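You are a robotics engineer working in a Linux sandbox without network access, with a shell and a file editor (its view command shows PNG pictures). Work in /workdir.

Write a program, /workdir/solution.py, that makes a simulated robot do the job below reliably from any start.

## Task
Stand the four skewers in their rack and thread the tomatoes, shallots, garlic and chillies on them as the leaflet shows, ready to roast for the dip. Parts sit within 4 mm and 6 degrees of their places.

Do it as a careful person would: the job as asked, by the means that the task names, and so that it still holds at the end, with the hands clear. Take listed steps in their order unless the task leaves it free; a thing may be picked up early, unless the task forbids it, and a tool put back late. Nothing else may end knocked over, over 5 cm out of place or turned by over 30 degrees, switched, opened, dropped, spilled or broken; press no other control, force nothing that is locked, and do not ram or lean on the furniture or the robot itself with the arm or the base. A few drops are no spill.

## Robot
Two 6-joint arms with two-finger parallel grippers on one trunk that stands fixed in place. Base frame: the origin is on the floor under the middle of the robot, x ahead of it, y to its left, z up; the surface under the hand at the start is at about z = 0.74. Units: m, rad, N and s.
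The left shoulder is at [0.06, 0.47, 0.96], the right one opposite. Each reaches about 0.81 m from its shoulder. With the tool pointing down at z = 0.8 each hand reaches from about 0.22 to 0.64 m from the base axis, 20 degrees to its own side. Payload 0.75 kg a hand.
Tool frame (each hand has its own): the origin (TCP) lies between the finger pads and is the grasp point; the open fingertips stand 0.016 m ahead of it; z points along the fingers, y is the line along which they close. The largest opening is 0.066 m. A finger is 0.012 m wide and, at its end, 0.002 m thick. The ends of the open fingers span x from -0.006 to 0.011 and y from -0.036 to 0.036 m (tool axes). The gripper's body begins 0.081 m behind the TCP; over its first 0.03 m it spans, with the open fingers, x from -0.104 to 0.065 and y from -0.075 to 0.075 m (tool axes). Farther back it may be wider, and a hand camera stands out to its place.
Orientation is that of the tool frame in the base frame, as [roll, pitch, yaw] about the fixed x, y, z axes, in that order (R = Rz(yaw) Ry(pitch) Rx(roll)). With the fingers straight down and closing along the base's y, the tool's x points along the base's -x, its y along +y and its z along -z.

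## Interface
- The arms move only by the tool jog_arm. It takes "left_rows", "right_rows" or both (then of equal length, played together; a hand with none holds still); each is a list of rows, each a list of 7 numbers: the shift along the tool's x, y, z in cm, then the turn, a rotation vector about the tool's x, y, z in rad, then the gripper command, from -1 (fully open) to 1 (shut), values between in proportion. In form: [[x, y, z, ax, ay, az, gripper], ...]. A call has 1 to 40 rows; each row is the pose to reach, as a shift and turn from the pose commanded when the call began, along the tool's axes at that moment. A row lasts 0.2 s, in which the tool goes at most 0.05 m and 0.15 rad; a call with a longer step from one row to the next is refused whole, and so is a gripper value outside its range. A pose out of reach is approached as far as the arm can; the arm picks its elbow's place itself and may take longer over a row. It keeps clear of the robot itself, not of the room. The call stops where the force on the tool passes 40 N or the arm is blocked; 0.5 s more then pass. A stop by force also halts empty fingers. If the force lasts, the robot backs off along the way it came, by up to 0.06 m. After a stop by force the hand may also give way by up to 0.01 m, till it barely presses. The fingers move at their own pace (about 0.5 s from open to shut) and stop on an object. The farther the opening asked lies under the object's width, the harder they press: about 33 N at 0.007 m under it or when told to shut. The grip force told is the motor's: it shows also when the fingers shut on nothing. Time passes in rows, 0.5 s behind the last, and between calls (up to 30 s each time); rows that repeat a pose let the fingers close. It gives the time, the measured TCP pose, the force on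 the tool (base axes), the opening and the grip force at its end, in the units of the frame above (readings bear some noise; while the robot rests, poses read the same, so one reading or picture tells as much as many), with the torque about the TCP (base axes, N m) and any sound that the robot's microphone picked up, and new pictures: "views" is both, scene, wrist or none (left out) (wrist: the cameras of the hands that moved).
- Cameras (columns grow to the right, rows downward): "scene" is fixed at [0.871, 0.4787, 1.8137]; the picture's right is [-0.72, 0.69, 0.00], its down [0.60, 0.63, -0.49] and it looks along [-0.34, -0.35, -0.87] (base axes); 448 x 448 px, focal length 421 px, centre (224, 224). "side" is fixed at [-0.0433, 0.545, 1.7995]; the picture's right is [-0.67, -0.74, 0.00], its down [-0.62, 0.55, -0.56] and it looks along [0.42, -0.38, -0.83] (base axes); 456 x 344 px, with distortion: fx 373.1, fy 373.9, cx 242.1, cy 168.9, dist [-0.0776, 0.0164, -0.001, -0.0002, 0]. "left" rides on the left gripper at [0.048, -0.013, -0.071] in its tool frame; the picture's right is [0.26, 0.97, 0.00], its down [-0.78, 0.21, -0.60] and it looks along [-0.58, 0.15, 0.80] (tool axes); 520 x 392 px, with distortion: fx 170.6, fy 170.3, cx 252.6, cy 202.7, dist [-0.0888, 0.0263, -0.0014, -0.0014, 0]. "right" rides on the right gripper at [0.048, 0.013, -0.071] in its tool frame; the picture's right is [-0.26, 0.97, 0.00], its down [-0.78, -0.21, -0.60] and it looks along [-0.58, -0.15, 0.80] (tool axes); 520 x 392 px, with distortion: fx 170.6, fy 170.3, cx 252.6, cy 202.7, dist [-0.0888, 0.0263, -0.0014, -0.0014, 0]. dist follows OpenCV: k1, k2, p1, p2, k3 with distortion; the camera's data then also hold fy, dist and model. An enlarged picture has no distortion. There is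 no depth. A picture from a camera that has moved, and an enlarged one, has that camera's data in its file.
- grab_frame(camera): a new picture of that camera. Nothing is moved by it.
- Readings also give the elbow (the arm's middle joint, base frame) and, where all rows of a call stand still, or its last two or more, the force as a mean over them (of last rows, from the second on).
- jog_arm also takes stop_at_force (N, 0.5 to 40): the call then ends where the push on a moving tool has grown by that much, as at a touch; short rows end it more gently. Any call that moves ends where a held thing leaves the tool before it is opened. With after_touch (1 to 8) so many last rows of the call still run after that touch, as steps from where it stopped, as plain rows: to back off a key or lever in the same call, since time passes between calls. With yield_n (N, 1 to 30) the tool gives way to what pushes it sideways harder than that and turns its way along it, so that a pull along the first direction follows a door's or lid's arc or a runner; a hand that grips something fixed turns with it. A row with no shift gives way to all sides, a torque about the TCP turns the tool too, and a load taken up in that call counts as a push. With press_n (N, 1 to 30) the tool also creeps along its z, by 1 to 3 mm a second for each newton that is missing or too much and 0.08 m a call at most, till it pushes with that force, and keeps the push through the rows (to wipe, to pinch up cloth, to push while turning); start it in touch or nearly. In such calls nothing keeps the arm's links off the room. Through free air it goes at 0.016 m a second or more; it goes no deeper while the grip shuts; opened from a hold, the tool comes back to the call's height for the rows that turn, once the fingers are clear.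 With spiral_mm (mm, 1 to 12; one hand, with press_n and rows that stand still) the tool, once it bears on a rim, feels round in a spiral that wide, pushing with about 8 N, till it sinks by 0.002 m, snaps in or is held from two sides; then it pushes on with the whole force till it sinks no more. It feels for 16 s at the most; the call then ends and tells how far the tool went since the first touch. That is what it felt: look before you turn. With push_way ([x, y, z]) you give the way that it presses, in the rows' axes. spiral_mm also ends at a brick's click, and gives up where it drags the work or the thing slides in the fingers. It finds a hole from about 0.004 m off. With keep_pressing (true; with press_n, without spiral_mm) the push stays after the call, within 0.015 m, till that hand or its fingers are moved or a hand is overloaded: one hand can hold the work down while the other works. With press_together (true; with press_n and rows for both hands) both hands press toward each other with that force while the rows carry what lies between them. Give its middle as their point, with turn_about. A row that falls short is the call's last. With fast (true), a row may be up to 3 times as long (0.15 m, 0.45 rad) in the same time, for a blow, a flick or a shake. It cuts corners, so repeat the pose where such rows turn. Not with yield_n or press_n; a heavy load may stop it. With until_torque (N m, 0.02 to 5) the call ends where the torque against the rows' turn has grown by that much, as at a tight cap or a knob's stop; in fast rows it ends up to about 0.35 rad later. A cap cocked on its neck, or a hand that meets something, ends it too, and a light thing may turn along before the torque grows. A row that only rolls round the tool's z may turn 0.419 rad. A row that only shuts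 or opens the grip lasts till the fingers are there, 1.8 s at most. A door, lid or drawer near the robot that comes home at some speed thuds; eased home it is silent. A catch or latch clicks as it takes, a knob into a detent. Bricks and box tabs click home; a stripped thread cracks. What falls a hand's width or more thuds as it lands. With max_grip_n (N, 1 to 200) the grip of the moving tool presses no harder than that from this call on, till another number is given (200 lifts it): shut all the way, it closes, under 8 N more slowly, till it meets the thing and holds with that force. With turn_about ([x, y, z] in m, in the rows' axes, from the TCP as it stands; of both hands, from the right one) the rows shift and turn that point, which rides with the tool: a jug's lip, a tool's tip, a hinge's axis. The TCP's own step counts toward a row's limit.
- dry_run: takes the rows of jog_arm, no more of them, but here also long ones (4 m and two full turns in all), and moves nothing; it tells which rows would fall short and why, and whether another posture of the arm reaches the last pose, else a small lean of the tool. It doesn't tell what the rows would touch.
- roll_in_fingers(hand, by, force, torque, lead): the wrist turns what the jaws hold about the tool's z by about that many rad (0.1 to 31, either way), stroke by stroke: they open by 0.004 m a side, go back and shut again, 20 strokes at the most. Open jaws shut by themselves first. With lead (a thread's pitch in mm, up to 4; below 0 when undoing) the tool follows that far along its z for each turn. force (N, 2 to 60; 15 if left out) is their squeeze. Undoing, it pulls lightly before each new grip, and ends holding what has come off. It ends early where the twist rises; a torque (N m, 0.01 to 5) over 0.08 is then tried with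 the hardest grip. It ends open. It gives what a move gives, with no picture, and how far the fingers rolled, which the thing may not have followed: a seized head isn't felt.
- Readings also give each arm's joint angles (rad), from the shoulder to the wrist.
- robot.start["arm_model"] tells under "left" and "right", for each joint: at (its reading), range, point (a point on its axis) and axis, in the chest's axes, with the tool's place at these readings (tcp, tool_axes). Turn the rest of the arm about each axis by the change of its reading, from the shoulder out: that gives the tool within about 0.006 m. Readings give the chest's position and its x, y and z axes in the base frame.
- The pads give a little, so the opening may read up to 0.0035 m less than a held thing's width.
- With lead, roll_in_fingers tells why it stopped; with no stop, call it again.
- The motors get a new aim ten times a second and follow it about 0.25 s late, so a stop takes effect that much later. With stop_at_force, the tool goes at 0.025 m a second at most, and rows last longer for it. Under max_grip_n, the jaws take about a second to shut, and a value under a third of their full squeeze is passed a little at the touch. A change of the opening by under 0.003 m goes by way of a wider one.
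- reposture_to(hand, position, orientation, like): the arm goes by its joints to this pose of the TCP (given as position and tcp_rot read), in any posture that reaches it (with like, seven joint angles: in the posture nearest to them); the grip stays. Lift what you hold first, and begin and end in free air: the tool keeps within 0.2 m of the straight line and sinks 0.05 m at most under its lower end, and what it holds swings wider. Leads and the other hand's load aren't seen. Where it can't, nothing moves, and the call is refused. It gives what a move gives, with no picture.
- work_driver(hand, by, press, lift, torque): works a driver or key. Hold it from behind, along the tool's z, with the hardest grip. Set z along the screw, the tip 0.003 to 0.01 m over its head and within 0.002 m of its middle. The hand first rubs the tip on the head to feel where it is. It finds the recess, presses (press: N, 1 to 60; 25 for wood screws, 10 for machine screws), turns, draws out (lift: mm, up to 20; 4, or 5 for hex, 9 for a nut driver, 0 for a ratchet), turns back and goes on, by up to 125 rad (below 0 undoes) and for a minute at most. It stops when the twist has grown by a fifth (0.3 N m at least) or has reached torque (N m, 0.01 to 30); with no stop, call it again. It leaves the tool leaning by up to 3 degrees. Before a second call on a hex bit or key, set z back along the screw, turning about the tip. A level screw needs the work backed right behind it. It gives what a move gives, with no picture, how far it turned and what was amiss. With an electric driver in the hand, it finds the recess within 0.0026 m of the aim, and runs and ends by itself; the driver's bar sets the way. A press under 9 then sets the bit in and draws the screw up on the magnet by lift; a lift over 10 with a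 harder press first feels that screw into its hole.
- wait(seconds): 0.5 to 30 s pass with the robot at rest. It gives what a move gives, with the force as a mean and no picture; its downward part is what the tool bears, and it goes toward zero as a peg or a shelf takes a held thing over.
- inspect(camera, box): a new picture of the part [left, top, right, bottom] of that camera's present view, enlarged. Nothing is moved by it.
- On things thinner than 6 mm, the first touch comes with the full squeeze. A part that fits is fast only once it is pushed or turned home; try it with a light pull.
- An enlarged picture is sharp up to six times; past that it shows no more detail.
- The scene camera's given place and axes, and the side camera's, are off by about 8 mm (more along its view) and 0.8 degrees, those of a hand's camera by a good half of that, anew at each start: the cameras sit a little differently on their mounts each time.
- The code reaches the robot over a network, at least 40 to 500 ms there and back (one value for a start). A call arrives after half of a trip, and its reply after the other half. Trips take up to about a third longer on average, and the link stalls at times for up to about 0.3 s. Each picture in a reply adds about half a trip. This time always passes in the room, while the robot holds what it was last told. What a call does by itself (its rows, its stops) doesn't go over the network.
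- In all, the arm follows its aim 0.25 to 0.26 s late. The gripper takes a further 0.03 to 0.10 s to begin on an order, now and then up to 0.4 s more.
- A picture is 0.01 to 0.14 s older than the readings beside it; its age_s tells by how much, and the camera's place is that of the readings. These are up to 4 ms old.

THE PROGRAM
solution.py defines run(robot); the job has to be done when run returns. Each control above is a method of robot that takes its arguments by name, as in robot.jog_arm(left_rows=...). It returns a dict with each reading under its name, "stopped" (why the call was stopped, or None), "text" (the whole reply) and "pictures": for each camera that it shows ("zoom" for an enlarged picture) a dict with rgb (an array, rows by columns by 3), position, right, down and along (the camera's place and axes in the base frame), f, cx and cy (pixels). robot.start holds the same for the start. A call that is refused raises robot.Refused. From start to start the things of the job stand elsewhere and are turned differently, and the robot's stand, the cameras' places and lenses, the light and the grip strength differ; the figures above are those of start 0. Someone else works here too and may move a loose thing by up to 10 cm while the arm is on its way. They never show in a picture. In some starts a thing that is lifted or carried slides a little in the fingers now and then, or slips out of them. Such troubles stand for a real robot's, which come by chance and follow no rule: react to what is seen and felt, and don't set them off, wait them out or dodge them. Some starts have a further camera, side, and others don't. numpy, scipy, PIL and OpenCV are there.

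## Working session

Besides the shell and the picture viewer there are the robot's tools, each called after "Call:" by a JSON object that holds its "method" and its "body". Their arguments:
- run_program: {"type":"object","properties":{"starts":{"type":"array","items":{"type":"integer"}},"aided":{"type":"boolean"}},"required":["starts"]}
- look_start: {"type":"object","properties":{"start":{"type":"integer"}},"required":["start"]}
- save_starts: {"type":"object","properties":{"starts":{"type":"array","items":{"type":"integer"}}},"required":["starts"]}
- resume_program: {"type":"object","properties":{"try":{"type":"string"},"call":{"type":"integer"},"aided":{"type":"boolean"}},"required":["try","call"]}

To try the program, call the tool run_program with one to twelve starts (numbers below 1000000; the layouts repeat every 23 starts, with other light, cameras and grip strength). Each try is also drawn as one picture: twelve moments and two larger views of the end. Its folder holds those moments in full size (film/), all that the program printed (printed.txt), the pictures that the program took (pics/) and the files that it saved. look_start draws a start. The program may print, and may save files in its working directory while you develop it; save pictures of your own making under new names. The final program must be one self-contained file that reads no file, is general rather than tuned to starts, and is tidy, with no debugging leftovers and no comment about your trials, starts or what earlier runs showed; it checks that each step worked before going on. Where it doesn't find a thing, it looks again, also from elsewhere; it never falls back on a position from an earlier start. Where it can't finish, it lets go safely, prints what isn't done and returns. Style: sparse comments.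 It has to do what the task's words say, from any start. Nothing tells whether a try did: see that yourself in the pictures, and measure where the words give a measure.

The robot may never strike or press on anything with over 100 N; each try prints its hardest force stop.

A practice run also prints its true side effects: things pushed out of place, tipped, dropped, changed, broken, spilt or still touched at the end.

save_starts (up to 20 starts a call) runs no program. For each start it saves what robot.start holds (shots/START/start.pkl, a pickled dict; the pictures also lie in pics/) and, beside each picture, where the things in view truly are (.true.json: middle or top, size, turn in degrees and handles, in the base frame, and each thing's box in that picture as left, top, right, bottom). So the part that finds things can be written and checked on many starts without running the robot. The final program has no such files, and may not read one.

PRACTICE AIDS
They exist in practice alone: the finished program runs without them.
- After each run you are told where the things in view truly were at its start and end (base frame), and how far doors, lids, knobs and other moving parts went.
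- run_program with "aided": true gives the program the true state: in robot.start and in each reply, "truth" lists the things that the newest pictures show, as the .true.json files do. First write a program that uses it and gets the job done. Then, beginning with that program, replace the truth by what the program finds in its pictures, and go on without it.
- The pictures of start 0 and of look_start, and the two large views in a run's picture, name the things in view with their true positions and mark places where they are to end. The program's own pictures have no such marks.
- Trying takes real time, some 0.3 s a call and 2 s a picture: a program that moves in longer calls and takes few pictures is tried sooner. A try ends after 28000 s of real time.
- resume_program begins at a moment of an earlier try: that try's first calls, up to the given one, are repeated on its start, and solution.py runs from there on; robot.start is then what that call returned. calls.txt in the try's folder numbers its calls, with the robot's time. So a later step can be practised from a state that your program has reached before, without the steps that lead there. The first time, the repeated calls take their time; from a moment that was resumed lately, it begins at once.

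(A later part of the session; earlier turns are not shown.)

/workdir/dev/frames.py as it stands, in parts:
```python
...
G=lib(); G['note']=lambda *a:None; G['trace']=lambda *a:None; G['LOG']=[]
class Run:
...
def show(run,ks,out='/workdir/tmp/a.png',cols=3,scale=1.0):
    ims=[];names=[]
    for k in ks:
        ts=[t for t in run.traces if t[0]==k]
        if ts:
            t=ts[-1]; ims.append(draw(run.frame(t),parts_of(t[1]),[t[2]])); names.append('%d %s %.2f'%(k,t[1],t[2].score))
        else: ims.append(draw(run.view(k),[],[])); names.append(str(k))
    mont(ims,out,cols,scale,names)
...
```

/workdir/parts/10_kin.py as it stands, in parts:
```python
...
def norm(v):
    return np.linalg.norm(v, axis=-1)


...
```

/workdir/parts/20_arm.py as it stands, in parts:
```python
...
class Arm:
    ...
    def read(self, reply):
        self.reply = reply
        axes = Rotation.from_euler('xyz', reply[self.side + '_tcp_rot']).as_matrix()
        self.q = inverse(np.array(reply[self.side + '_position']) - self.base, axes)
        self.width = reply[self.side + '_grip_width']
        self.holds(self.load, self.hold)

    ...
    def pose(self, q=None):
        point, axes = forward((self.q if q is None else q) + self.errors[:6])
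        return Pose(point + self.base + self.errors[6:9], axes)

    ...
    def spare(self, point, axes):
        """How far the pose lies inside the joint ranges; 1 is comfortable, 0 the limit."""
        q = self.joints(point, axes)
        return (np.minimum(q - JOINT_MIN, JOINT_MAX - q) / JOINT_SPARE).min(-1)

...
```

```bash
cd /workdir && python -c "
import sys; sys.path.insert(0,'dev')
from frames import *
r=Run('016_start2')
for k in range(222,244): print(k,r.calls[k][0],r.calls[k][1]['_by'][:4],[ (t['name'],t['centre'],t['tilt']) for t in r.calls[k][2].get('truth',[]) if ('skewer' in t['name'] and abs(t['centre'][0]-0.44)<0.03 and abs(t['centre'][1]-0.075)<.03 and 'rack' not in t['name']) or ('tomato' in t['name'] and t['centre'][2]>0.85)])
show(r,[225,227,229,234,236,242],'tmp/a.png',3,0.9)
"
```

```text
222 inspect ['look', 'close_up', 'spot_grasp', 'take'] [('skewer', [0.449, 0.082, 0.829], 0)]
223 jog_arm ['send', 'follow', 'move', 'rise'] [('skewer', [0.449, 0.082, 0.829], 0)]
224 jog_arm ['send', 'follow', 'travel', 'look_from_above'] [('skewer', [0.449, 0.082, 0.829], 0), ('small tomato', [0.466, 0.126, 0.996], 10)]
225 inspect ['look', 'rack_view', 'check_rack', 'thread'] [('skewer', [0.449, 0.082, 0.829], 0), ('small tomato', [0.466, 0.126, 0.996], 10)]
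226 jog_arm ['send', 'follow', 'travel', 'thread'] [('skewer', [0.449, 0.082, 0.829], 0), ('small tomato', [0.425, 0.104, 0.947], 3)]
227 inspect ['look', 'thread', 'deliver', 'advance'] [('skewer', [0.449, 0.082, 0.829], 0), ('small tomato', [0.425, 0.104, 0.947], 3)]
228 jog_arm ['send', 'follow', 'travel', 'thread'] [('skewer', [0.449, 0.082, 0.829], 0), ('small tomato', [0.464, 0.072, 0.92], 8)]
229 inspect ['look', 'thread', 'deliver', 'advance'] [('skewer', [0.449, 0.082, 0.829], 0), ('small tomato', [0.464, 0.072, 0.92], 8)]
230 jog_arm ['send', 'follow', 'move', 'thread'] [('skewer', [0.432, 0.083, 0.801], 52), ('small tomato', [0.45, 0.081, 0.942], 5)]
231 inspect ['look', 'close_up', 'spot_load', 'aim'] [('skewer', [0.432, 0.083, 0.801], 52), ('small tomato', [0.449, 0.081, 0.941], 6)]
232 jog_arm ['send', 'follow', 'settle', 'aim'] [('skewer', [0.432, 0.083, 0.801], 52), ('small tomato', [0.45, 0.082, 0.933], 3)]
233 jog_arm ['send', 'follow', 'settle', 'aim'] [('skewer', [0.432, 0.083, 0.801], 52), ('small tomato', [0.45, 0.082, 0.933], 2)]
234 inspect ['look', 'close_up', 'spot_load', 'aim'] [('skewer', [0.432, 0.083, 0.801], 52), ('small tomato', [0.45, 0.082, 0.933], 2)]
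235 jog_arm ['send', 'follow', 'move', 'enter'] [('skewer', [0.432, 0.083, 0.801], 52), ('small tomato', [0.45, 0.082, 0.909], 2)]
236 inspect ['look', 'close_up', 'spot_load', 'enter'] [('skewer', [0.432, 0.083, 0.801], 52), ('small tomato', [0.45, 0.082, 0.909], 2)]
237 jog_arm ['send', 'follow', 'move', 'seat'] [('skewer', [0.432, 0.083, 0.801], 52)]
238 jog_arm ['send', 'follow', 'move', 'lower'] [('skewer', [0.432, 0.083, 0.801], 52)]
239 jog_arm ['send', 'set_opening', 'release', 'seat'] [('skewer', [0.422, 0.066, 0.798], 55)]
240 jog_arm ['send', 'follow', 'move', 'rise'] [('skewer', [0.422, 0.066, 0.798], 55)]
241 jog_arm ['send', 'follow', 'travel', 'look_from_above'] [('skewer', [0.422, 0.066, 0.798], 55)]
242 inspect ['look', 'review', 'seat', 'thread'] [('skewer', [0.422, 0.066, 0.798], 55)]
243 inspect ['look', 'rack_view', 'review', 'seat'] [('skewer', [0.422, 0.066, 0.798], 55)]
```

View /workdir/tmp/a.png

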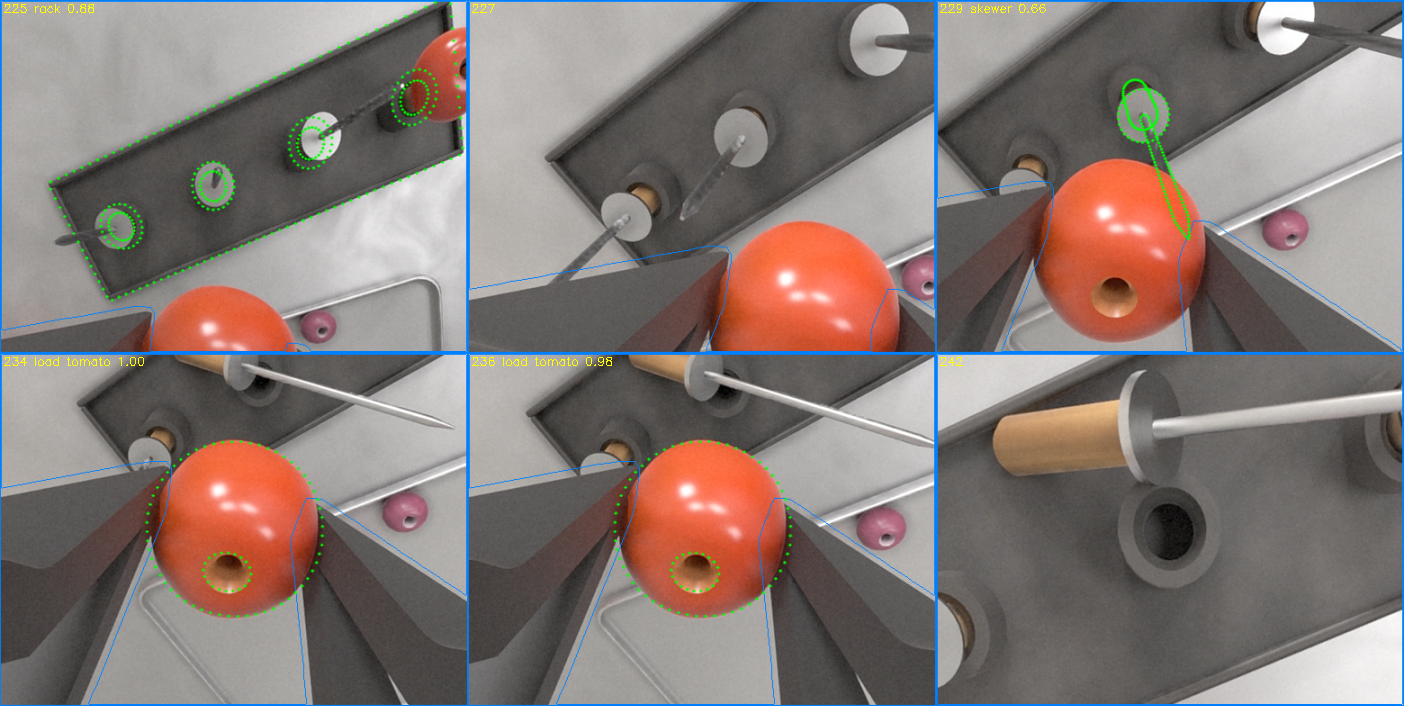

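```bash
cd /workdir && python -c "
import sys; sys.path.insert(0,'dev')
from frames import *
np.set_printoptions(precision=3,suppress=True,linewidth=170)
r=Run('016_start2')
a=r.arms['left']
for k in (224,226,228,230,232):
    c=r.calls[k]; rep=c[2]
    print(k,len(c[1]['left_rows']),np.array(c[1]['left_rows'][-1]),rep['left_position'],rep['left_joint angles'],rep['left_contact_force'],rep['stopped'],rep['clock'])
    a.read(rep); print('   q',a.q,'pose',a.pose().point,'spare',a.spare(*a.pose()))
print(np.array(r.calls[228][1]['left_rows']))
print(r.calls[228][2]['text'][:900])
print(r.calls[230][2]['text'][:700])
"
```

```text
224 21 [ -4.588 -40.414 -19.415   0.127   0.156  -1.075   1.   ] [0.4657, 0.124, 0.9978] [0.656, 0.644, 0.0, 0.82, 0.133, 1.646, 1.609] [-14.7, 12.3, -6.6] None 348.6
   q [-0.657  0.645  0.82  -0.133  1.645 -1.611] pose [0.467 0.135 1.   ] spare 1.28893202015337
226 8 [ 4.024  2.251  3.348  0.01  -0.144  0.19   1.   ] [0.4253, 0.1002, 0.9505] [0.799, 0.592, 0.0, 1.063, -0.021, 1.466, 1.562] [8.5, -8.0, -0.6] None 351.3
   q [-0.8    0.592  1.064  0.021  1.466 -1.564] pose [0.427 0.112 0.952] spare 1.831306580524514
228 19 [-0.787 -4.807  4.695 -0.113  0.001 -0.022  1.   ] [0.4638, 0.0669, 0.9235] [0.792, 1.04, 0.0, 0.321, -0.021, 1.84, 1.562] [-8.0, 8.0, -1.7] None 356.0
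   q [-0.792  1.041  0.319  0.022  1.841 -1.562] pose [0.468 0.078 0.926] spare 0.17663919810623813
230 4 [ 0.393  1.965 -3.838  0.116 -0.003  0.019  1.   ] [0.4492, 0.0768, 0.9454] [0.798, 0.763, 0.0, 0.778, -0.021, 1.585, 1.559] [16.4, -16.5, 2.0] None 357.9
   q [-0.799  0.762  0.779  0.023  1.585 -1.561] pose [0.452 0.089 0.947] spare 1.1980521175639847
232 2 [-0.034  0.042  0.744  0.037 -0.015  0.001  1.   ] [0.4495, 0.0783, 0.9366] [0.803, 0.719, 0.0, 0.887, -0.04, 1.485, 1.56] [15.8, -15.4, 2.4] None 359.2
   q [-0.803  0.718  0.889  0.04   1.484 -1.562] pose [0.452 0.09  0.938] spare 1.4411686232067051
[[-0.299 -0.032  0.926 -0.013  0.    -0.007  1.   ]
 [-0.32  -0.141  1.855 -0.03   0.001 -0.008  1.   ]
 [-0.433 -0.86   1.778 -0.03   0.001 -0.01   1.   ]
 [-0.528 -1.534  1.718 -0.03   0.001 -0.012  1.   ]
 [-0.558 -2.161  1.674 -0.03   0.001 -0.013  1.   ]
 [-0.586 -2.742  1.648 -0.03   0.001 -0.014  1.   ]
 [-0.618 -3.273  1.64  -0.03   0.001 -0.015  1.   ]
 [-0.649 -3.756  1.648 -0.03   0.001 -0.016  1.   ]
 [-0.679 -4.19   1.673 -0.03   0.    -0.016  1.   ]
 [-0.707 -4.573  1.715 -0.03   0.    -0.017  1.   ]
 [-0.734 -4.907  1.773 -0.031  0.    -0.018  1.   ]
 [-0.759 -5.19   1.848 -0.031  0.    -0.019  1.   ]
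 [-0.783 -5.423  1.938 -0.031  0.    -0.02   1.   ]
 [-0.805 -5.605  2.044 -0.031 -0.    -0.021  1.   ]
 [-0.824 -5.735  2.165 -0.031 -0.    -0.022  1.   ]
 [-0.823 -5.534  2.923 -0.054  0.    -0.022  1.   ]
 [-0.787 -4.807  4.695 -0.113  0.001 -0.022  1.   ]
 [-0.787 -4.807  4.695 -0.113  0.001 -0.022  1.   ]
 [-0.787 -4.807  4.695 -0.113  0.001 -0.022  1.   ]]
clock: 356.0
left_position: [0.4638, 0.0669, 0.9235]
left_tcp_rot: [3.082, 0.021, -2.367]
left_contact_force: [-8.0, 8.0, -1.7]
left_mean force: [-4.63, 4.03, 0.19]
left_moment: [-0.21, -0.21, -0.01]
left_grip_width: 0.0355
left_finger_force: 11.1
left_joint angles: [0.792, 1.04, 0.0, 0.321, -0.021, 1.84, 1.562]
left_elbow: [0.263, 0.264, 1.061]
right_position: [0.2442, -0.476, 1.0784]
right_tcp_rot: [-3.1, -0.049, 3.11]
right_contact_force: [1.1, 0.0, 0.0]
right_mean force: [0.81, 0.03, -0.12]
right_moment: [-0.02, -0.01, -0.03]
right_grip_width: 0.066
right_finger_force: 0.0
right_joint angles: [0.01, -0.545, 0.0, 2.014, -0.04, 1.723, 0.035]
right_elbow: [-0.0441, -0.471, 1.248]
left joints allow a turn about the tool's z of: [4.538, -1.396]
chest position: [0.0001, 0.0001, 0.96]
chest axes: [[1.0, 0.0, 0.0], [0.0, 1.0, 0.0], [0.0, 0.0, 1.0]]
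clock: 357.9
left_position: [0.4492, 0.0768, 0.9454]
left_tcp_rot: [-3.126, 0.023, -2.379]
left_contact_force: [16.4, -16.5, 2.0]
left_moment: [0.18, 0.25, 0.01]
left_grip_width: 0.0355
left_finger_force: 10.9
left_joint angles: [0.798, 0.763, 0.0, 0.778, -0.021, 1.585, 1.559]
left_elbow: [0.2349, 0.2909, 1.1359]
right_position: [0.2442, -0.476, 1.0784]
right_tcp_rot: [-3.1, -0.049, 3.11]
right_contact_force: [0.9, 0.0, 0.5]
right_moment: [0.01, -0.01, -0.03]
right_grip_width: 0.066
right_finger_force: 0.0
right_joint angles: [0.01, -0.545, 0.0, 2.014, -0.04, 1.723, 0.035]
right_elbow: [-0.0441, -0.471, 1.248]
left joints allow a turn about the tool's z of: [4.538, -1.396]
chest position: [0
```

```bash
cd /workdir && grep -n -m1 -B22 -A22 TROUBLE runs/016_start3/log.txt | cut -c1-170; echo; grep -B12 -A14 TROUBLE runs/016_start6/log.txt | cut -c1-170
```

```text
54-170     ~load skewer 0.97/62 (1.0 0.9) x1.000 [0 0 -0.2] [0 0 0] | vs true [ 6 -1  0] yaw 0 tilt 0/0
55-170   aimed [-0.526 -0.758 0.743]
56-172     ~load guard skewer 0.86/30 (0.9) x1.000 [0 0 0.1] [0 0 0]
57-172   entered [0.2 0.1 1.4] 0.0863
58-174   stood [0.292 0.737 0.492]
59-179     ~rack 0.83/159 (1.0 0.2) x1.000 [0.1 -0.3 1.2] [0.1 -0.2 -0.1]
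60-179     ~skewer 0.87/110 (1.0 0.8) x1.000 [0.2 -0.1 -1.1] [-0.1 -0.4 0] | vs true [ 5 -2  1] yaw 0 tilt 0/0
61-179 tomato [0.53 0.517 0.757] 3 left [90.0 10.0] True 1.1 48.3
62-182     ~spot tomato 0.83/80 (1.0 0.3) x1.005 [-0.9 0.3 -0.2] [0.2 -0.2 0] | vs true [ 9 -3 -1] yaw -0 tilt 0/10
63-184     ~spot tomato 0.88/80 (1.0 0.5) x1.003 [-0.4 0.5 0.3] [0 0 0] | vs true [ 9 -2 -1] yaw 0 tilt 0/10
64-188   shut 0.0996 36.5 40.0 [0.365 -0.0711 0.0964]
65-189     ~grasp tomato 0.83/63 (1.0 0.5) x1.000 [0.3 -0.1 0] [-0.3 -0.6 0] | vs true [10 -2 -1] yaw 0 tilt 1/10
66-192     ~rack 0.95/111 (1.0 0.0) x1.000 [0.4 0.1 -0.1] [0.1 -0.3 0]
67-196     ~skewer 0.75/191 (0.5 0.9) x1.000 [-1.7 1.6 2.1] [-0.1 -0.5 0] | vs true [4 0 4] yaw 0 tilt 1/0
68-198     ~load tomato 0.88/64 (1.0 0.6) x1.001 [0.3 0.4 0] [-0.2 -1.7 0.0] | vs true [ 5 -2 -1] yaw -0 tilt 2/10
69-201     ~load tomato 0.86/63 (1.0 0.6) x1.001 [0 0 -0.1] [0.4 -0.2 -0.1] | vs true [ 6 -2 -1] yaw 0 tilt 1/11
70-201   aimed [0.371 0.373 -0.724]
71-203     ~load tomato 0.84/63 (1.0 0.5) x1.003 [-0.2 0.1 -1.1] [-1.4 3.1 0.3] | vs true [ 6 -1 -1] yaw 0 tilt 2/28
72-203   entered [1.2 -1.0 2.5] 2.0
73-208   down 12.0 [-6.7 -3.4 1.1] [0.0663 0.0939 -0.457]
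74-213     ~rack 0.86/122 (0.9 0.0) x1.000 [1.2 -1.1 0.1] [0.1 -0.1 0.7]
75-213     ~on tomato 0.22/80 (0.2 0.3) x1.008 [3.2 -8.1 0.4] [0.3 0.3 99.3]
76:213 TROUBLE a tomato is not on its skewer
77-219     ~rack 0.91/214 (1.0 0.1) x1.000 [0 0 -0.3] [0.1 -0.1 0]
78-222     ~rack 0.88/118 (0.9 0.0) x1.000 [0.1 0.0 2.0] [0.1 -0.1 0]
79-222     ~on tomato 0.20/80 (0.1 0.6) x0.998 [0.7 -2.1 0.0] [0.1 0 0]
80-222 TROUBLE a tomato is not on its skewer
81-228     ~rack 0.84/212 (1.0 0.2) x1.000 [0 0 -0.3] [0.1 -0.1 0]
82-231     ~rack 0.88/120 (0.9 0.0) x1.000 [-0.3 0.1 2.0] [0.1 0 0]
83-231     ~on tomato 0.19/80 (0.1 0.5) x1.000 [0.2 -2.3 0.0] [0.2 0.1 0]
84-231 TROUBLE a tomato is not on its skewer
85-235 found tomato [0.307 -0.0337 0.759]
86-235 tomato [0.344 0.342 0.761] 0 left [0.0 10.0] True 1.1 342.1
87-237     ~spot tomato 1.00/80 (1.0 1.0) x0.995 [-0.8 0.4 -0.2] [-0.2 0 0] | vs true [ 8 -2  0] yaw 0 tilt 0/0
88-239     ~spot tomato 1.00/80 (1.0 1.0) x0.994 [0.6 0.2 -0.1] [0 0 0] | vs true [ 9 -2  0] yaw -0 tilt 0/0
89-243   shut 0.887 36.1 40.0 [-0.0 -1.4 0.8]
90-244     ~grasp tomato 1.00/64 (1.0 1.0) x0.983 [-0.2 0.5 -0.1] [-0.3 -1.3 0.0] | vs true [ 8 -1 -1] yaw -0 tilt 1/0
91-247     ~rack 1.00/55 (1.0 0.0) x1.000 [0.9 0.1 0.5] [0.1 -0.1 -0.1]
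92-251     ~skewer 0.89/220 (0.9 0.9) x1.000 [-0.4 -1.2 -5.6] [0.1 -0.6 0] | vs true [ 7 -4 -3] yaw -0 tilt 1/0
93-253     ~load tomato 0.98/64 (1.0 1.0) x0.986 [0.3 -0.4 -0.8] [-0.3 0.3 0.1] | vs true [ 8 -2  1] yaw -0 tilt 0/0
94-255     ~load tomato 1.00/63 (1.0 1.0) x0.984 [0.2 -0.1 -0.3] [0 0 0] | vs true [ 8 -2  1] yaw -0 tilt 0/1
95-255   aimed [0.8 0.0 2.2]
96-257     ~load tomato 1.00/64 (1.0 1.0) x0.983 [0 0 -0.1] [0.1 0 0] | vs true [ 9 -2  1] yaw -0 tilt 0/1
97-257   entered [0.5 0.6 -2.7] 0.106
98-260   down 12.6 [0.9 -0.6 2.1] [-0.114 -0.0523 -0.135]

578   entered [0.5 -0.4 1.6] 1.4
581   down 0 [-0.1 -0.1 1.1] [0.0483 0.0986 0.0855]
586     ~rack 0.82/116 (1.0 0.7) x1.000 [-0.2 -0.1 0.5] [-0.1 -0.1 0]
586     ~on garlic 0.97/80 (1.0 1.0) x0.997 [0.1 -0.3 -0.1] [0.2 0.4 0.6] | vs true [-3  1  2] yaw 1 tilt 0/0
586   review garlic [0.0809 -0.266 -0.116] 0.581 False
586 garlic [0.407 0.51 0.75] 2 left [190.0 -12.0] True 3.7 1078.7
588     ~spot garlic 0.92/80 (0.9 0.9) x0.997 [-1.4 2.1 -1.9] [-0.1 1.0 10.9]
588 garlic [0.405 0.512 0.748] 2 left [170.0 -12.0] True 15.2 1085.8
590     ~spot garlic 0.92/80 (0.9 0.9) x0.997 [0.2 -0.1 -0.1] [0.1 -0.9 -0.4]
592     ~spot garlic 0.88/80 (0.9 0.9) x1.001 [0.2 0.3 0.1] [0 0 -0.1]
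597   shut 1.6 22.4 20.7 [0.4 -2.1 2.1]
598     ~grasp garlic 0.94/69 (0.9 0.9) x1.000 [0.2 2.0 0.1] [-0.6 0 0.5]
600 TROUBLE the left hand lost its load
655   slot [0.61 0.164]
655   slot [0.635 0.176]
655   slot [0.45 0.162]
655   slot [0.426 0.135]
655 stock [0, 0, 0, 2, 3]
655   drag cost -0.504
655 garlic [0.437 0.0861 0.749] 3 right [180.0 28.0] True 1.2 1232.5
657     ~spot garlic 1.00/80 (1.0 1.0) x1.003 [1.9 0.4 0.2] [-0.1 -0.1 -0.4] | vs true [-1  1  1] yaw 1 tilt 0/0
659     ~spot garlic 0.98/80 (1.0 0.9) x1.007 [-1.6 0.1 -0.2] [0 0.1 -0.2] | vs true [-2  1  1] yaw 1 tilt 0/0
663   shut -0.503 19.4 20.4 [0.0536 -0.137 -0.108]
664     ~grasp garlic 0.98/57 (1.0 0.9) x1.007 [0.9 1.0 0.4] [-0.8 0.5 0.9] | vs true [-2  0  0] yaw 0 tilt 1/1
667     ~rack 0.77/139 (1.0 0.1) x1.000 [0.5 -0.2 0.7] [0.2 0.1 0]
671     ~skewer 0.96/66 (1.0) x1.000 [0.1 -0.5 -1.3] [0.1 0.2 0] | vs true [-2  0  1] yaw 0 tilt 0/0
673     ~load garlic 1.00/57 (1.0 1.0) x1.007 [-0.5 -0.4 -0.6] [-1.0 -0.1 0.3] | vs true [-1  1  0] yaw 1 tilt 1/1
```

```bash
cd /workdir && grep -n -m2 -B16 -A10 TROUBLE runs/016_start7/log.txt | cut -c1-170; grep -c TROUBLE runs/016_start7/log.txt;  grep TROUBLE runs/016_start7/log.txt | head; head -3 runs/016_start6/log.txt; tail -12 runs/016_start6/log.txt | cut -c1-170
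```

```text
146-397     ~on shallot 1.00/80 (1.0 1.0) x1.001 [-1.4 0.5 0.0] [0.0 -0.2 1.4] | vs true [ 5 -2  0] yaw -1 tilt 0/0
147-397   review shallot [-1.4 0.5 0.0] 1.4 False
148-397 shallot [0.643 0.35 0.759] 0 left [10.0 28.0] True 1.4 733.9
149-400     ~spot shallot 1.00/80 (1.0 1.0) x0.996 [-3.0 -0.1 -0.3] [-0.3 0.0 -10.3] | vs true [ 9 -4  0] yaw -2 tilt 0/0
150-400 shallot [0.64 0.35 0.758] 0 left [10.0 28.0] True 1.4 751.8
151-402     ~spot shallot 1.00/80 (1.0 1.0) x0.995 [-0.2 0 0] [0 0 0.6] | vs true [ 8 -4  0] yaw -2 tilt 0/0
152-404     ~spot shallot 1.00/80 (1.0 1.0) x1.001 [0.5 1.4 0.4] [0 0 0] | vs true [ 9 -2  1] yaw -2 tilt 0/0
153-408   shut 0.642 26.7 28.1 [-2.5 0.6 -1.4]
154-409     ~grasp shallot 0.83/60 (0.9 0.7) x0.997 [-1.1 0.6 -0.3] [0.2 -0.7 0] | vs true [10 -3 -1] yaw -2 tilt 1/0
155-412     ~rack 0.83/99 (1.0 0.7) x1.000 [1.3 0.0 0.3] [-0.2 -0.1 -0.1]
156-416     ~skewer 0.93/91 (0.9) x1.000 [1.1 -1.6 -0.9] [0.4 -0.1 0] | vs true [ 9 -5 -1] yaw 0 tilt 0/0
157-418     ~load shallot 0.92/60 (1.0 0.8) x1.001 [0.9 -0.7 -0.5] [0.5 0.8 -0.2] | vs true [13 -6 16] yaw -1 tilt 1/3
158-421     ~load shallot 0.93/59 (1.0 0.8) x0.998 [0.2 0 -0.3] [0.1 0 -0.1] | vs true [ 5 -2  0] yaw -1 tilt 0/1
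159-421   aimed [-0.3 -0.4 2.6]
160-424     ~load shallot 0.86/39 (0.9 0.0) x0.997 [-0.1 -0.1 -1.7] [0.0 23.7 0.4] | vs true [ 5 -1  1] yaw -0 tilt 24/32
161-424   entered [-0.1 0.1 -1.6] 7.9
162:424 TROUBLE the shallot was pushed askew as it went in
163-427     ~load shallot 0.72/39 (0.7 0.0) x0.996 [0 0.1 0.2] [-0.1 1.1 0.1] | vs true [ 2  0 -2] yaw -2 tilt 1/9
164-431 shallot [0.387 -0.12 0.759] 3 right [0.0 -12.0] True 0.614 428.4
165-434     ~spot shallot 1.00/80 (1.0 1.0) x0.998 [-0.7 -0.7 -0.9] [0.2 0.1 -0.6] | vs true [ 4 -1  0] yaw -2 tilt 0/0
166-436     ~spot shallot 1.00/80 (1.0 1.0) x1.000 [0.3 -0.1 0] [0 0 0] | vs true [ 4 -1  0] yaw -2 tilt 0/0
167-440   shut 0.809 26.7 28.0 [1.9 0.6 1.9]
168-441     ~grasp shallot 1.00/62 (1.0 1.0) x1.008 [0 -0.7 0.1] [-0.1 -0.2 0] | vs true [ 4 -2 -1] yaw -2 tilt 0/0
169-444     ~rack 0.98/89 (1.0 0.0) x1.000 [-1.5 0.4 2.6] [0.1 -0.1 -0.3]
170-448     ~skewer 0.94/34 (0.9) x1.000 [-0.5 0.4 0] [-0.2 -0.2 0] | vs true [5 0 3] yaw 0 tilt 0/0
171-450     ~load shallot 0.97/61 (1.0 0.9) x1.011 [0.1 0.5 -0.7] [-1.6 4.0 -0.3] | vs true [4 0 0] yaw -2 tilt 4/0
172-452     ~load shallot 0.93/61 (1.0 0.8) x1.009 [0.1 0.1 -0.1] [0.2 0.7 0] | vs true [4 1 1] yaw -3 tilt 1/4
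--
274-645     ~spot garlic 0.94/80 (0.9 1.0) x0.995 [-0.2 1.9 0.3] [-0.1 0 0.6]
275-648   shut 0.053 19.5 21.9 [-5.4 0.9 -1.7]
276-650 garlic [0.73 0.493 0.749] 0 left [0.0 35.0] True 1.6 1229.4
277-652     ~spot garlic 0.99/80 (1.0 1.0) x1.001 [-2.6 1.5 -0.4] [0.1 0.0 17.1]
278-652 garlic [0.727 0.494 0.749] 0 left [350.0 42.0] True 5.0 1235.9
279-654     ~spot garlic 0.99/80 (1.0 1.0) x0.998 [0 0 -0.1] [0 0 -0.1]
280-656     ~spot garlic 0.96/80 (1.0 0.9) x1.001 [-0.5 1.9 0.8] [-0.1 0 0.7]
281-660   shut -0.289 20.1 20.7 [-1.4 1.2 -0.1]
282-661     ~grasp garlic 0.89/62 (0.8 1.0) x1.005 [-0.4 0 0] [-1.1 0.6 0.7]
283-664     ~rack 0.68/169 (0.6 0.7) x1.000 [1.9 -2.0 -0.7] [0 0 0]
284-668     ~skewer 0.84/64 (0.8) x1.000 [0.7 -2.7 -0.4] [0.5 0 0] | vs true [ 9 -9 -1] yaw -0 tilt 0/0
285-670     ~load garlic 0.90/60 (0.9 0.9) x1.007 [1.0 0.1 -0.2] [1.0 -0.3 -0.1]
286-673     ~load garlic 0.92/60 (0.9 0.9) x1.005 [0.1 -0.1 -0.1] [0.3 0.9 -0.4]
287-673   aimed [-0.1 1.2 0.7]
288-676     ~load garlic 0.83/35 (0.8 0.0) x1.006 [-0.5 -0.1 -3.1] [-1.8 19.5 0.3]
289-676   entered [0.0 -0.5 -3.0] 8.2
290:676 TROUBLE the garlic was pushed askew as it went in
291-679     ~load garlic 0.97/36 (1.0 0.0) x1.004 [0.4 0.1 0.5] [-0.6 2.3 0.1]
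292-683 garlic [0.387 -0.119 0.754] 3 right [0 0] True 0.541 863.2
293-686     ~spot garlic 0.96/80 (1.0 0.8) x1.006 [0.6 -1.9 -0.3] [0.2 -0.4 -2.7]
294-688     ~spot garlic 0.98/80 (1.0 0.9) x1.004 [-0.3 0.1 0.1] [0 0 -0.1]
295-693   shut -0.174 19.2 20.4 [-2.7 0.3 -0.1]
296-694     ~grasp garlic 0.95/56 (0.9 1.0) x1.009 [0.1 0 0.1] [1.0 0.6 -0.3]
297-697     ~rack 0.96/94 (1.0 0.0) x1.000 [-2.0 2.6 3.2] [0.1 -0.1 -0.3]
298-701     ~skewer 0.98/51 (1.0) x1.000 [-1.1 -0.1 -1.9] [-0.1 -0.5 0] | vs true [4 0 1] yaw 0 tilt 0/0
299-703     ~load garlic 0.96/55 (1.0 0.9) x1.008 [-0.6 0 -0.2] [-0.2 0.6 0]
300-705     ~load garlic 0.96/56 (1.0 0.9) x1.009 [0 0 0] [0 -0.6 0.2]
21
424 TROUBLE the shallot was pushed askew as it went in
676 TROUBLE the garlic was pushed askew as it went in
782 TROUBLE a garlic is not on its skewer
791 TROUBLE a garlic is not on its skewer
800 TROUBLE a garlic is not on its skewer
804 TROUBLE no way to bring a garlic to its place
806 TROUBLE no way to bring a garlic to its place
808 TROUBLE no way to bring a garlic to its place
810 TROUBLE no way to bring a garlic to its place
812 TROUBLE no way to bring a garlic to its place
60 survey [4, 4, 4, 3] [2, 2]
110   slot [0.2 1.0]
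110   slot [0.449 1]
813     ~on chilli 0.90/89 (0.9 0.9) x1.008 [0 0.1 0.3] [-0.1 0.7 0.7]
813   review chilli [-0.0275 0.14 0.345] 0.674 False
863   slot [0.617 0.381]
863   slot [0.658 0.209]
863   slot [0.406 0.18]
863   slot [0.364 0.168]
863 stock [0, 0, 0, 0, 0]
913   slot [0.595 0.188]
913   slot [0.584 0.0926]
913   slot [0.692 0.131]
913   slot [0.555 0.189]
913 stock [0, 0, 0, 2, 0]
```

```bash
cd /workdir && awk '$1>=745 && $1<=806' runs/016_start7/log.txt | cut -c1-170; python -c "
import sys; sys.path.insert(0,'dev')
from frames import *
np.set_printoptions(precision=3,suppress=True,linewidth=170)
r=Run('016_start7')
print([k for k in r.calls[416][2]])
for k in range(760,783):
    c=r.calls[k]; print(k,c[0],c[1]['_by'][1:4],[(t['centre'],t['tilt']) for t in c[2].get('truth',[]) if 'garlic' in t['name'] and t['centre'][0]>0.53], c[2].get('left_grip_width'), c[2].get('left_joint angles'))
"
```

```text
745 garlic [0.771 0.616 0.749] 0 left [0.0 50.0] True 6.8 1438.4
747     ~spot garlic 0.97/80 (1.0 0.9) x1.000 [1.8 -0.6 -0.3] [0.0 -0.1 30.4] | vs true [11 -3  1] yaw 1 tilt 0/0
747 garlic [0.772 0.615 0.749] 0 left [350.0 50.0] True 11.0 1448.2
751     ~spot garlic 0.99/80 (1.0 0.9) x1.008 [0.3 -1.6 0.3] [-0.1 0.2 -0.7] | vs true [12 -5  1] yaw -0 tilt 0/0
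753     ~spot garlic 0.93/80 (0.9 1.0) x0.999 [-0.8 2.7 0.6] [-0.1 0 0.8] | vs true [11 -2  1] yaw 1 tilt 0/0
758   shut -0.529 18.9 20.7 [-1.9 1.2 -3.3]
759     ~grasp garlic 1.00/35 (1.0 0.0) x0.995 [-0.7 0.1 -0.7] [-0.6 0.7 0.8] | vs true [11 -2  0] yaw -1 tilt 1/0
762     ~rack 0.59/180 (0.6 0.2) x1.000 [3.7 0.4 -0.2] [-0.2 -0.4 0.2]
766     ~skewer 0.86/73 (0.9) x1.000 [2.1 -1.6 -0.9] [4.6 -0.8 0.0] | vs true [ 11 -10   2] yaw -0 tilt 5/0
768     ~load garlic 0.96/35 (1.0 0.0) x0.996 [0.7 -0.1 0.1] [0 -0.4 0.3] | vs true [ 7 -3  0] yaw -0 tilt 0/1
770     ~load garlic 0.92/35 (0.9 0.0) x0.995 [0.1 -0.1 -0.1] [0.2 0.1 0.1] | vs true [ 6 -3 -1] yaw -1 tilt 1/1
770   aimed [0.5 0.6 2.1]
772     ~load garlic 0.86/36 (0.9 0.0) x0.995 [-0.3 0.1 -0.4] [0.0 -3.3 0.8] | vs true [ 6 -3  0] yaw -1 tilt 3/1
772   entered [-0.134 -0.522 0.24] 1.4
777   down 0 [-0.4 -1.4 2.3] [-0.108 -0.135 -0.078]
782     ~rack 1.00/91 (1.0 0.0) x1.000 [-2.9 -0.9 -2.7] [0.1 -0.2 0.1]
782     ~on garlic 0.34/80 (0.3 0.4) x0.996 [-0.6 -7.1 0.0] [-0.2 -0.2 -87.1]
782 TROUBLE a garlic is not on its skewer
788     ~rack 0.96/189 (1.0 0.0) x1.000 [0 0 -0.7] [0.1 -0.1 0]
791     ~rack 0.95/87 (1.0 0.0) x1.000 [-3.2 -1.5 3.0] [0.1 -0.3 0.1]
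791     ~on garlic 0.47/80 (0.5 0.3) x0.996 [-3.2 -5.4 -0.3] [0.4 -0.1 98.2]
791 TROUBLE a garlic is not on its skewer
797     ~rack 0.96/189 (1.0 0.0) x1.000 [0 0 -0.7] [0.1 -0.1 0]
800     ~rack 0.99/95 (1.0 0.0) x1.000 [0.3 0.3 3.8] [0.2 -0.3 0.1]
800     ~on garlic 0.52/80 (0.5 0.6) x1.002 [-4.1 -3.6 0.6] [0.1 -0.4 128.9]
800 TROUBLE a garlic is not on its skewer
804 found garlic [0.655 0.0119 0.751]
804 TROUBLE no way to bring a garlic to its place
806 TROUBLE no way to bring a garlic to its place
['stopped', 'text', '2.68 times; it has an f, cx and cy of its own', 'truth', 'pictures']
760 jog_arm ['follow', 'move', 'rise'] [([0.758, 0.62, 0.796], 0)] 0.0189 [-0.155, 1.101, 0.0, 0.84, -0.581, 0.499, 0.785]
761 jog_arm ['follow', 'travel', 'look_from_above'] [([0.578, 0.227, 0.989], 20)] 0.0189 [0.243, 0.756, 0.0, 0.693, 0.548, 1.597, -1.3]
762 inspect ['rack_view', 'check_rack', 'thread'] [([0.578, 0.227, 0.99], 20)] None None
763 jog_arm ['follow', 'travel', 'thread'] [([0.584, 0.092, 0.923], 1)] 0.0189 [0.363, 1.161, 0.0, 0.288, 0.885, 1.482, -1.285]
764 inspect ['thread', 'deliver', 'advance'] [([0.583, 0.092, 0.919], 2)] None None
765 jog_arm ['follow', 'travel', 'thread'] [([0.533, 0.09, 0.936], 1)] 0.0192 [0.398, 0.756, 0.0, 1.035, 0.96, 1.223, -1.545]
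766 inspect ['thread', 'deliver', 'advance'] [([0.533, 0.09, 0.936], 1)] None None
767 jog_arm ['follow', 'move', 'thread'] [([0.569, 0.073, 0.932], 1)] 0.0192 [0.4, 0.974, 0.0, 0.635, 0.913, 1.328, -1.401]
768 inspect ['close_up', 'spot_load', 'aim'] [([0.569, 0.073, 0.932], 1)] None None
769 jog_arm ['follow', 'settle', 'aim'] [([0.568, 0.073, 0.93], 1)] 0.0192 [0.405, 0.972, 0.0, 0.635, 0.894, 1.33, -1.388]
770 inspect ['close_up', 'spot_load', 'aim'] [([0.568, 0.073, 0.93], 1)] None None
771 jog_arm ['follow', 'move', 'enter'] [([0.568, 0.072, 0.907], 1)] 0.0192 [0.405, 0.991, 0.0, 0.675, 0.908, 1.297, -1.44]
772 inspect ['close_up', 'spot_load', 'enter'] [([0.568, 0.072, 0.907], 1)] None None
773 jog_arm ['follow', 'move', 'seat'] [([0.569, 0.083, 0.877], 3)] 0.0192 [0.398, 0.986, 0.0, 0.766, 0.892, 1.237, -1.482]
774 jog_arm ['follow', 'settle', 'seat'] [([0.569, 0.085, 0.876], 3)] 0.0192 [0.398, 0.99, 0.0, 0.759, 0.88, 1.243, -1.473]
775 jog_arm ['follow', 'move', 'lower'] [([0.569, 0.084, 0.876], 3)] 0.0192 [0.398, 0.988, 0.0, 0.766, 0.888, 1.236, -1.478]
776 jog_arm ['follow', 'move', 'lower'] [([0.568, 0.084, 0.872], 3)] 0.0192 [0.396, 0.986, 0.0, 0.785, 0.895, 1.225, -1.499]
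777 jog_arm ['follow', 'move', 'lower'] [([0.569, 0.084, 0.872], 3)] 0.0192 [0.396, 0.995, 0.0, 0.766, 0.89, 1.236, -1.487]
778 jog_arm ['set_opening', 'release', 'seat'] [([0.651, 0.017, 0.75], 90)] 0.0332 [0.396, 0.995, 0.0, 0.766, 0.885, 1.236, -1.489]
779 jog_arm ['follow', 'move', 'rise'] [([0.651, 0.016, 0.75], 85)] 0.0332 [0.396, 0.958, 0.0, 0.616, 0.84, 1.365, -1.342]
780 jog_arm ['follow', 'travel', 'look_from_above'] [([0.651, 0.016, 0.75], 85)] 0.066 [0.777, 0.827, 0.0, 0.677, -0.199, 1.456, -2.363]
781 inspect ['review', 'seat', 'thread'] [([0.651, 0.016, 0.75], 85)] None None
782 inspect ['rack_view', 'review', 'seat'] [([0.651, 0.016, 0.75], 85)] None None
```

```bash
cd /workdir && cat dev/load.py | head -60; cat > tmp/t19.py <<'EOF'
import sys; sys.path.insert(0,'dev')
from frames import *
np.set_printoptions(precision=2,suppress=True,linewidth=170)
for name in sys.argv[1:]:
    r=Run(name); out=[]
    for k,c in enumerate(r.calls):
        if c[0] in('jog_arm','reposture_to') and isinstance(c[2],dict): last=c[2]
        if c[0] in ('inspect','grab_frame'):
            side=c[1]['camera']; a=r.arms[side]; a.read(last)
            p=list(c[2]['pictures'].values())[0]
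            axes=G['picture_axes'](p)@a.mount[1].T
            pos=np.array(p['position'])-axes@a.mount[0]
            d=np.linalg.norm(pos-last[side+'_position'])*1000
            out.append((k,d,a.q[2],a.q[4],p.get('age_s',0)))
    out=np.array(out); print(name,np.percentile(out[:,1],[50,90,97,100]),len(out)); print(out[out[:,1]>0.8].T)
EOF
python tmp/t19.py 016_start7 016_start1 016_start6
```

```text
import pickle, cv2, numpy as np, glob, os
np.set_printoptions(precision=4, suppress=True, linewidth=200)
def load(d):
    calls, log = pickle.load(open(f'/workdir/runs/{d}/rec.pkl', 'rb'))
    nums = sorted({int(os.path.basename(f).split('_')[0]) for f in glob.glob(f'/workdir/runs/{d}/pics/*.png')})
    ks = [k for k, c in enumerate(calls) if isinstance(c[2], dict) and c[2].get('pictures')]
    if len(ks) != len(nums): print('picture count', len(ks), len(nums))
    for k, n in zip(ks, nums):
        for cam, p in calls[k][2]['pictures'].items(): p['file'] = f'/workdir/runs/{d}/pics/{n:03d}_{cam}.png'
    return calls, log
def picture(calls, k, cam=None):
    ps = calls[k][2]['pictures']; cam = cam or list(ps)[0]
    p = dict(ps[cam]); p['rgb'] = cv2.imread(p['file'])[..., ::-1].copy(); return p
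def lib(*names):
    g={}
    for f in sorted(glob.glob('/workdir/parts/*.py')):
        if not names or os.path.basename(f)[:2] in names: exec(compile(open(f).read(),f,'exec'),g)
    return g
class Fake:
    def __init__(s,calls):
        s.start=dict(calls[0][2]); s.start['pictures']={c:picture(calls,0,c) for c in ('left','right')}
def view_of(G,arms,calls,k,side):
    a=arms[side]
    j=k
    while side+'_grip_width' not in calls[j][2]: j-=1
    a.read(calls[j][2]); return G['View'](a,picture(calls,k))
016_start7 [0.52 0.95 1.14 2.08] 282
[[ 41.    42.    48.    49.    51.    53.    55.    56.   100.   104.   137.   139.   140.   141.   145.   147.   166.   167.   168.   193.   196.   197.   308.
  318.   325.   326.   337.   444.   446.   450.   454.   541.   581.   607.   661.   666.   668.   673.   679.   697.   699.   701.   703.   705.   708.   716.
  717.   724.   739.   753.   764.   766.   768.   770.  ]
 [  0.92   0.92   0.92   0.94   0.96   1.11   1.16   1.26   1.27   1.41   0.98   0.82   0.95   0.96   0.94   0.95   0.89   0.89   1.01   0.92   0.87   1.03   1.03
    0.83   0.89   1.08   1.03   0.96   0.92   1.04   0.87   2.08   0.83   0.87   0.93   1.27   0.96   0.89   0.97   1.25   1.35   1.09   0.94   1.03   0.87   0.95
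    0.91   0.93   0.98   0.83   1.96   0.97   1.06   0.94]
 [  0.72   0.72   0.76   0.76   0.85   0.96   0.58   0.58   0.6    0.83   1.13   0.56   0.56   0.56   0.59   0.61   0.77   0.77   0.77   0.98   0.89   0.89   1.94
    0.74   0.8    0.8    1.02   1.04   1.16   1.     0.97   0.29   0.8    0.76   0.76   0.29   0.96   0.55   1.22   0.97   0.24   0.82   0.61   0.64   0.73   0.9
    0.9    0.86   0.89   0.81   0.29   1.04   0.64   0.64]
 [  1.67   1.67   1.7    1.7    1.17   1.29   1.1    1.1    1.75   1.34   0.96   0.57   0.57   0.57   0.53   0.49   0.86   0.86   0.86   1.35   1.08   1.08   0.55
    1.22   1.4    1.4    0.56   1.45   1.26   1.33   1.34   1.63   1.43   0.97   0.95   1.53   1.26   1.4    0.66   1.5    1.87   1.59   1.67   1.64   1.56   1.53
    1.53   0.49   0.38   0.49   1.48   1.22   1.33   1.33]
 [  0.03   0.05   0.05   0.04   0.03   0.03   0.04   0.03   0.03   0.04   0.05   0.02   0.04   0.03   0.04   0.03   0.02   0.05   0.03   0.05   0.04   0.05   0.04
    0.05   0.04   0.05   0.02   0.05   0.04   0.05   0.04   0.02   0.02   0.04   0.04   0.04   0.02   0.04   0.03   0.03   0.02   0.05   0.05   0.05   0.04   0.04
    0.04   0.05   0.02   0.04   0.04   0.05   0.04   0.03]]
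016_start1 [0.51 1.32 1.59 2.24] 259
[[  8.    39.    41.    42.    48.    49.    51.    53.    55.    56.    58.    60.    94.   101.   103.   104.   105.   108.   110.   116.   117.   119.   126.
  128.   129.   130.   132.   134.   141.   142.   144.   151.   153.   154.   155.   159.   165.   166.   193.   266.   287.   382.   419.   597.   599.   604.
  607.   609.   613.   615.   617.   624.   625.   627.   629.   634.   641.   645.   647.   655.   656.   659.   661.   670.   680.  ]
 [  0.99   0.98   1.48   1.48   1.54   1.45   0.86   2.12   1.45   1.59   0.9    1.33   1.29   1.26   1.27   1.37   1.48   1.38   1.03   1.29   1.28   1.09   1.34
    1.44   1.64   1.78   1.57   1.32   1.3    1.22   0.9    1.34   1.07   1.21   1.47   0.92   1.09   1.15   0.97   0.81   1.03   1.08   0.93   1.83   1.56   1.65
    0.89   0.95   0.97   1.18   1.27   1.02   1.21   1.9    2.24   1.61   0.95   0.83   0.92   1.05   1.15   1.4    0.92   1.32   0.92]
 [  1.92   0.96   0.69   0.69   0.73   0.73   0.85   0.98   0.59   0.59   1.6    1.15   2.05   1.36   0.72   0.72   0.72   0.74   0.77   1.33   1.33   1.65   0.84
    0.7    0.7    0.7    0.64   0.66   1.17   1.17   1.5    1.27   1.19   1.19   1.19   1.25   1.07   1.07   0.68   1.2    0.63   1.02   1.22   1.56   1.68   1.7
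    1.02   1.34   1.17   1.15   1.19   1.27   1.27   1.88   1.91   1.92   0.29   0.73   0.81   0.7    0.7    0.69   0.77   0.72   1.96]
 [  1.13   1.66   1.68   1.68   1.72   1.72   1.16   1.28   1.11   1.11   0.76   1.5    0.33   0.9    0.7    0.7    0.7    0.67   0.61   0.48   0.48   0.72   1.4
    1.15   1.15   1.15   1.18   1.14   0.86   0.86   0.77   1.28   0.99   0.99   0.99   0.9    1.24   1.24   1.35   1.45   1.22   1.3    1.18   1.01   0.93   0.81
    1.59   1.34   1.39   1.41   1.36   1.39   1.39   0.77   0.7    0.58   1.74   1.51   1.44   1.64   1.64   1.1    0.65   1.09   1.03]
 [  0.02   0.05   0.04   0.02   0.05   0.04   0.04   0.05   0.03   0.04   0.03   0.03   0.05   0.02   0.04   0.04   0.04   0.04   0.05   0.05   0.04   0.05   0.03
    0.05   0.05   0.05   0.04   0.05   0.02   0.03   0.04   0.02   0.05   0.03   0.05   0.03   0.02   0.03   0.03   0.03   0.04   0.03   0.02   0.03   0.02   0.05
    0.02   0.02   0.02   0.04   0.04   0.05   0.04   0.04   0.05   0.05   0.05   0.03   0.02   0.03   0.03   0.05   0.05   0.03   0.02]]
016_start6 [0.69 1.32 1.71 2.55] 351
[[ 15.    41.    42.    48.    49.    53.    60.    67.    73.    77.    85.    90.    94.   100.   104.   112.   122.   132.   137.   148.   159.   203.   273.
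  279.   280.   304.   306.   308.   337.   339.   341.   343.   362.   371.   373.   375.   386.   388.   393.   396.   398.   400.   402.   404.   406.   412.
  413.   464.   465.   469.   474.   497.   504.   507.   509.   513.   516.   518.   557.   635.   639.   645.   649.   651.   657.   664.   667.   669.   671.
  673.   676.   678.   684.   685.   691.   699.   701.   705.   710.   721.   723.   729.   732.   734.   736.   738.   740.   742.   748.   749.   751.   753.
  758.   761.   763.   765.   767.   769.   771.   777.   778.   784.   791.   794.   812.   813.   832.   836.   838.   847.   853.   857.   859.   882.   893.
  897.   903.   907.  ]
 [  0.88   1.21   1.11   1.2    1.19   1.32   0.86   0.82   0.93   0.91   0.99   0.92   1.11   1.16   1.25   0.98   1.29   0.97   0.87   1.58   0.83   0.92   0.81
    0.93   1.03   1.25   0.88   0.88   1.18   0.82   1.27   0.92   0.89   0.91   0.84   0.82   1.87   0.94   1.1    1.66   1.34   1.45   1.81   1.79   1.4    2.2
    2.34   0.82   0.91   0.84   0.91   0.8    0.95   0.96   0.93   0.95   0.85   0.84   2.55   0.84   1.03   1.19   1.5    1.39   2.03   0.86   1.48   1.42   1.68
    1.39   1.14   1.79   1.82   1.76   0.9    0.87   0.85   0.88   1.01   1.19   1.39   1.55   1.01   0.98   0.88   0.98   0.89   0.85   0.99   1.05   1.64   1.07
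    1.     1.32   1.42   1.56   1.48   1.46   1.47   1.73   1.66   0.83   0.99   0.81   0.84   0.87   0.92   0.85   0.85   1.16   1.09   1.27   0.99   1.12   0.93
    1.39   1.61   1.44]
 [  1.82   0.7    0.7    0.72   0.72   0.97   1.13   1.19   2.1    0.91   1.48   2.07   0.84   0.77   0.96   1.35   0.7    0.74   0.74   0.67   1.56   0.84   0.91
    0.67   0.67   0.84   0.27   0.57   1.38   1.35   1.39   1.41   1.4    1.21   1.23   1.26   0.75   0.62   0.66   0.93   0.74   1.28   1.08   1.05   1.1    0.85
    0.85   1.01   1.01   1.53   1.54   0.8    0.84   0.87   0.57   0.94   0.98   1.02   0.69   2.06   0.89   0.91   1.07   0.81   0.64   0.7    1.13   1.1    1.5
    1.33   1.36   1.39   1.13   1.13   1.09   0.73   0.64   0.76   0.82   0.97   0.69   0.68   1.01   1.31   0.86   1.12   1.11   1.15   1.21   1.21   1.95   2.16
    2.17   0.75   1.     0.3    0.67   0.69   0.76   0.76   0.76   1.93   1.93   0.68   0.63   0.63   0.77   1.01   1.32   0.5    0.63   0.89   0.52   1.09   2.06
    0.72   0.62   0.86]
 [  0.91   1.68   1.68   1.73   1.73   1.29   1.5    1.51   1.04   1.63   1.51   0.94   1.61   1.7    1.3    1.09   1.38   1.06   0.98   1.23   1.16   0.88   1.45
    1.49   1.49   1.18   1.5    1.31   0.66   0.68   0.65   0.61   0.76   0.82   0.8    0.75   1.16   1.08   0.98   1.59   1.6    1.37   1.44   1.46   1.41   1.58
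    1.58   1.32   1.32   0.91   0.83   1.06   0.57   1.55   1.48   1.32   1.28   1.23   1.43   0.93   1.58   1.64   1.26   1.01   1.18   0.85   1.48   1.34   1.18
    1.23   1.2    1.15   1.41   1.41   1.27   1.44   1.19   1.12   1.04   1.28   1.39   1.33   1.61   1.35   1.54   1.42   1.43   1.37   1.42   1.42   0.84   0.61
    0.5    1.58   1.39   1.73   1.53   1.51   1.44   1.51   1.51   0.56   0.48   1.46   1.41   1.41   1.22   1.49   1.54   1.77   1.76   1.35   1.12   1.09   0.93
    1.66   1.76   1.35]
 [  0.02   0.04   0.03   0.04   0.04   0.04   0.04   0.01   0.03   0.04   0.03   0.03   0.01   0.02   0.02   0.01   0.04   0.04   0.03   0.03   0.03   0.02   0.01
    0.02   0.03   0.04   0.01   0.04   0.02   0.02   0.04   0.04   0.03   0.03   0.03   0.02   0.04   0.04   0.04   0.03   0.02   0.04   0.01   0.02   0.03   0.02
    0.05   0.04   0.04   0.03   0.02   0.04   0.03   0.03   0.02   0.04   0.03   0.02   0.04   0.02   0.02   0.03   0.01   0.04   0.04   0.02   0.03   0.04   0.02
    0.01   0.03   0.04   0.04   0.02   0.02   0.01   0.03   0.04   0.05   0.04   0.04   0.04   0.01   0.03   0.04   0.03   0.05   0.01   0.01   0.02   0.03   0.02
    0.04   0.04   0.02   0.02   0.03   0.01   0.04   0.03   0.02   0.02   0.04   0.03   0.05   0.02   0.03   0.03   0.03   0.04   0.03   0.04   0.02   0.03   0.03
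    0.03   0.03   0.02]]
```

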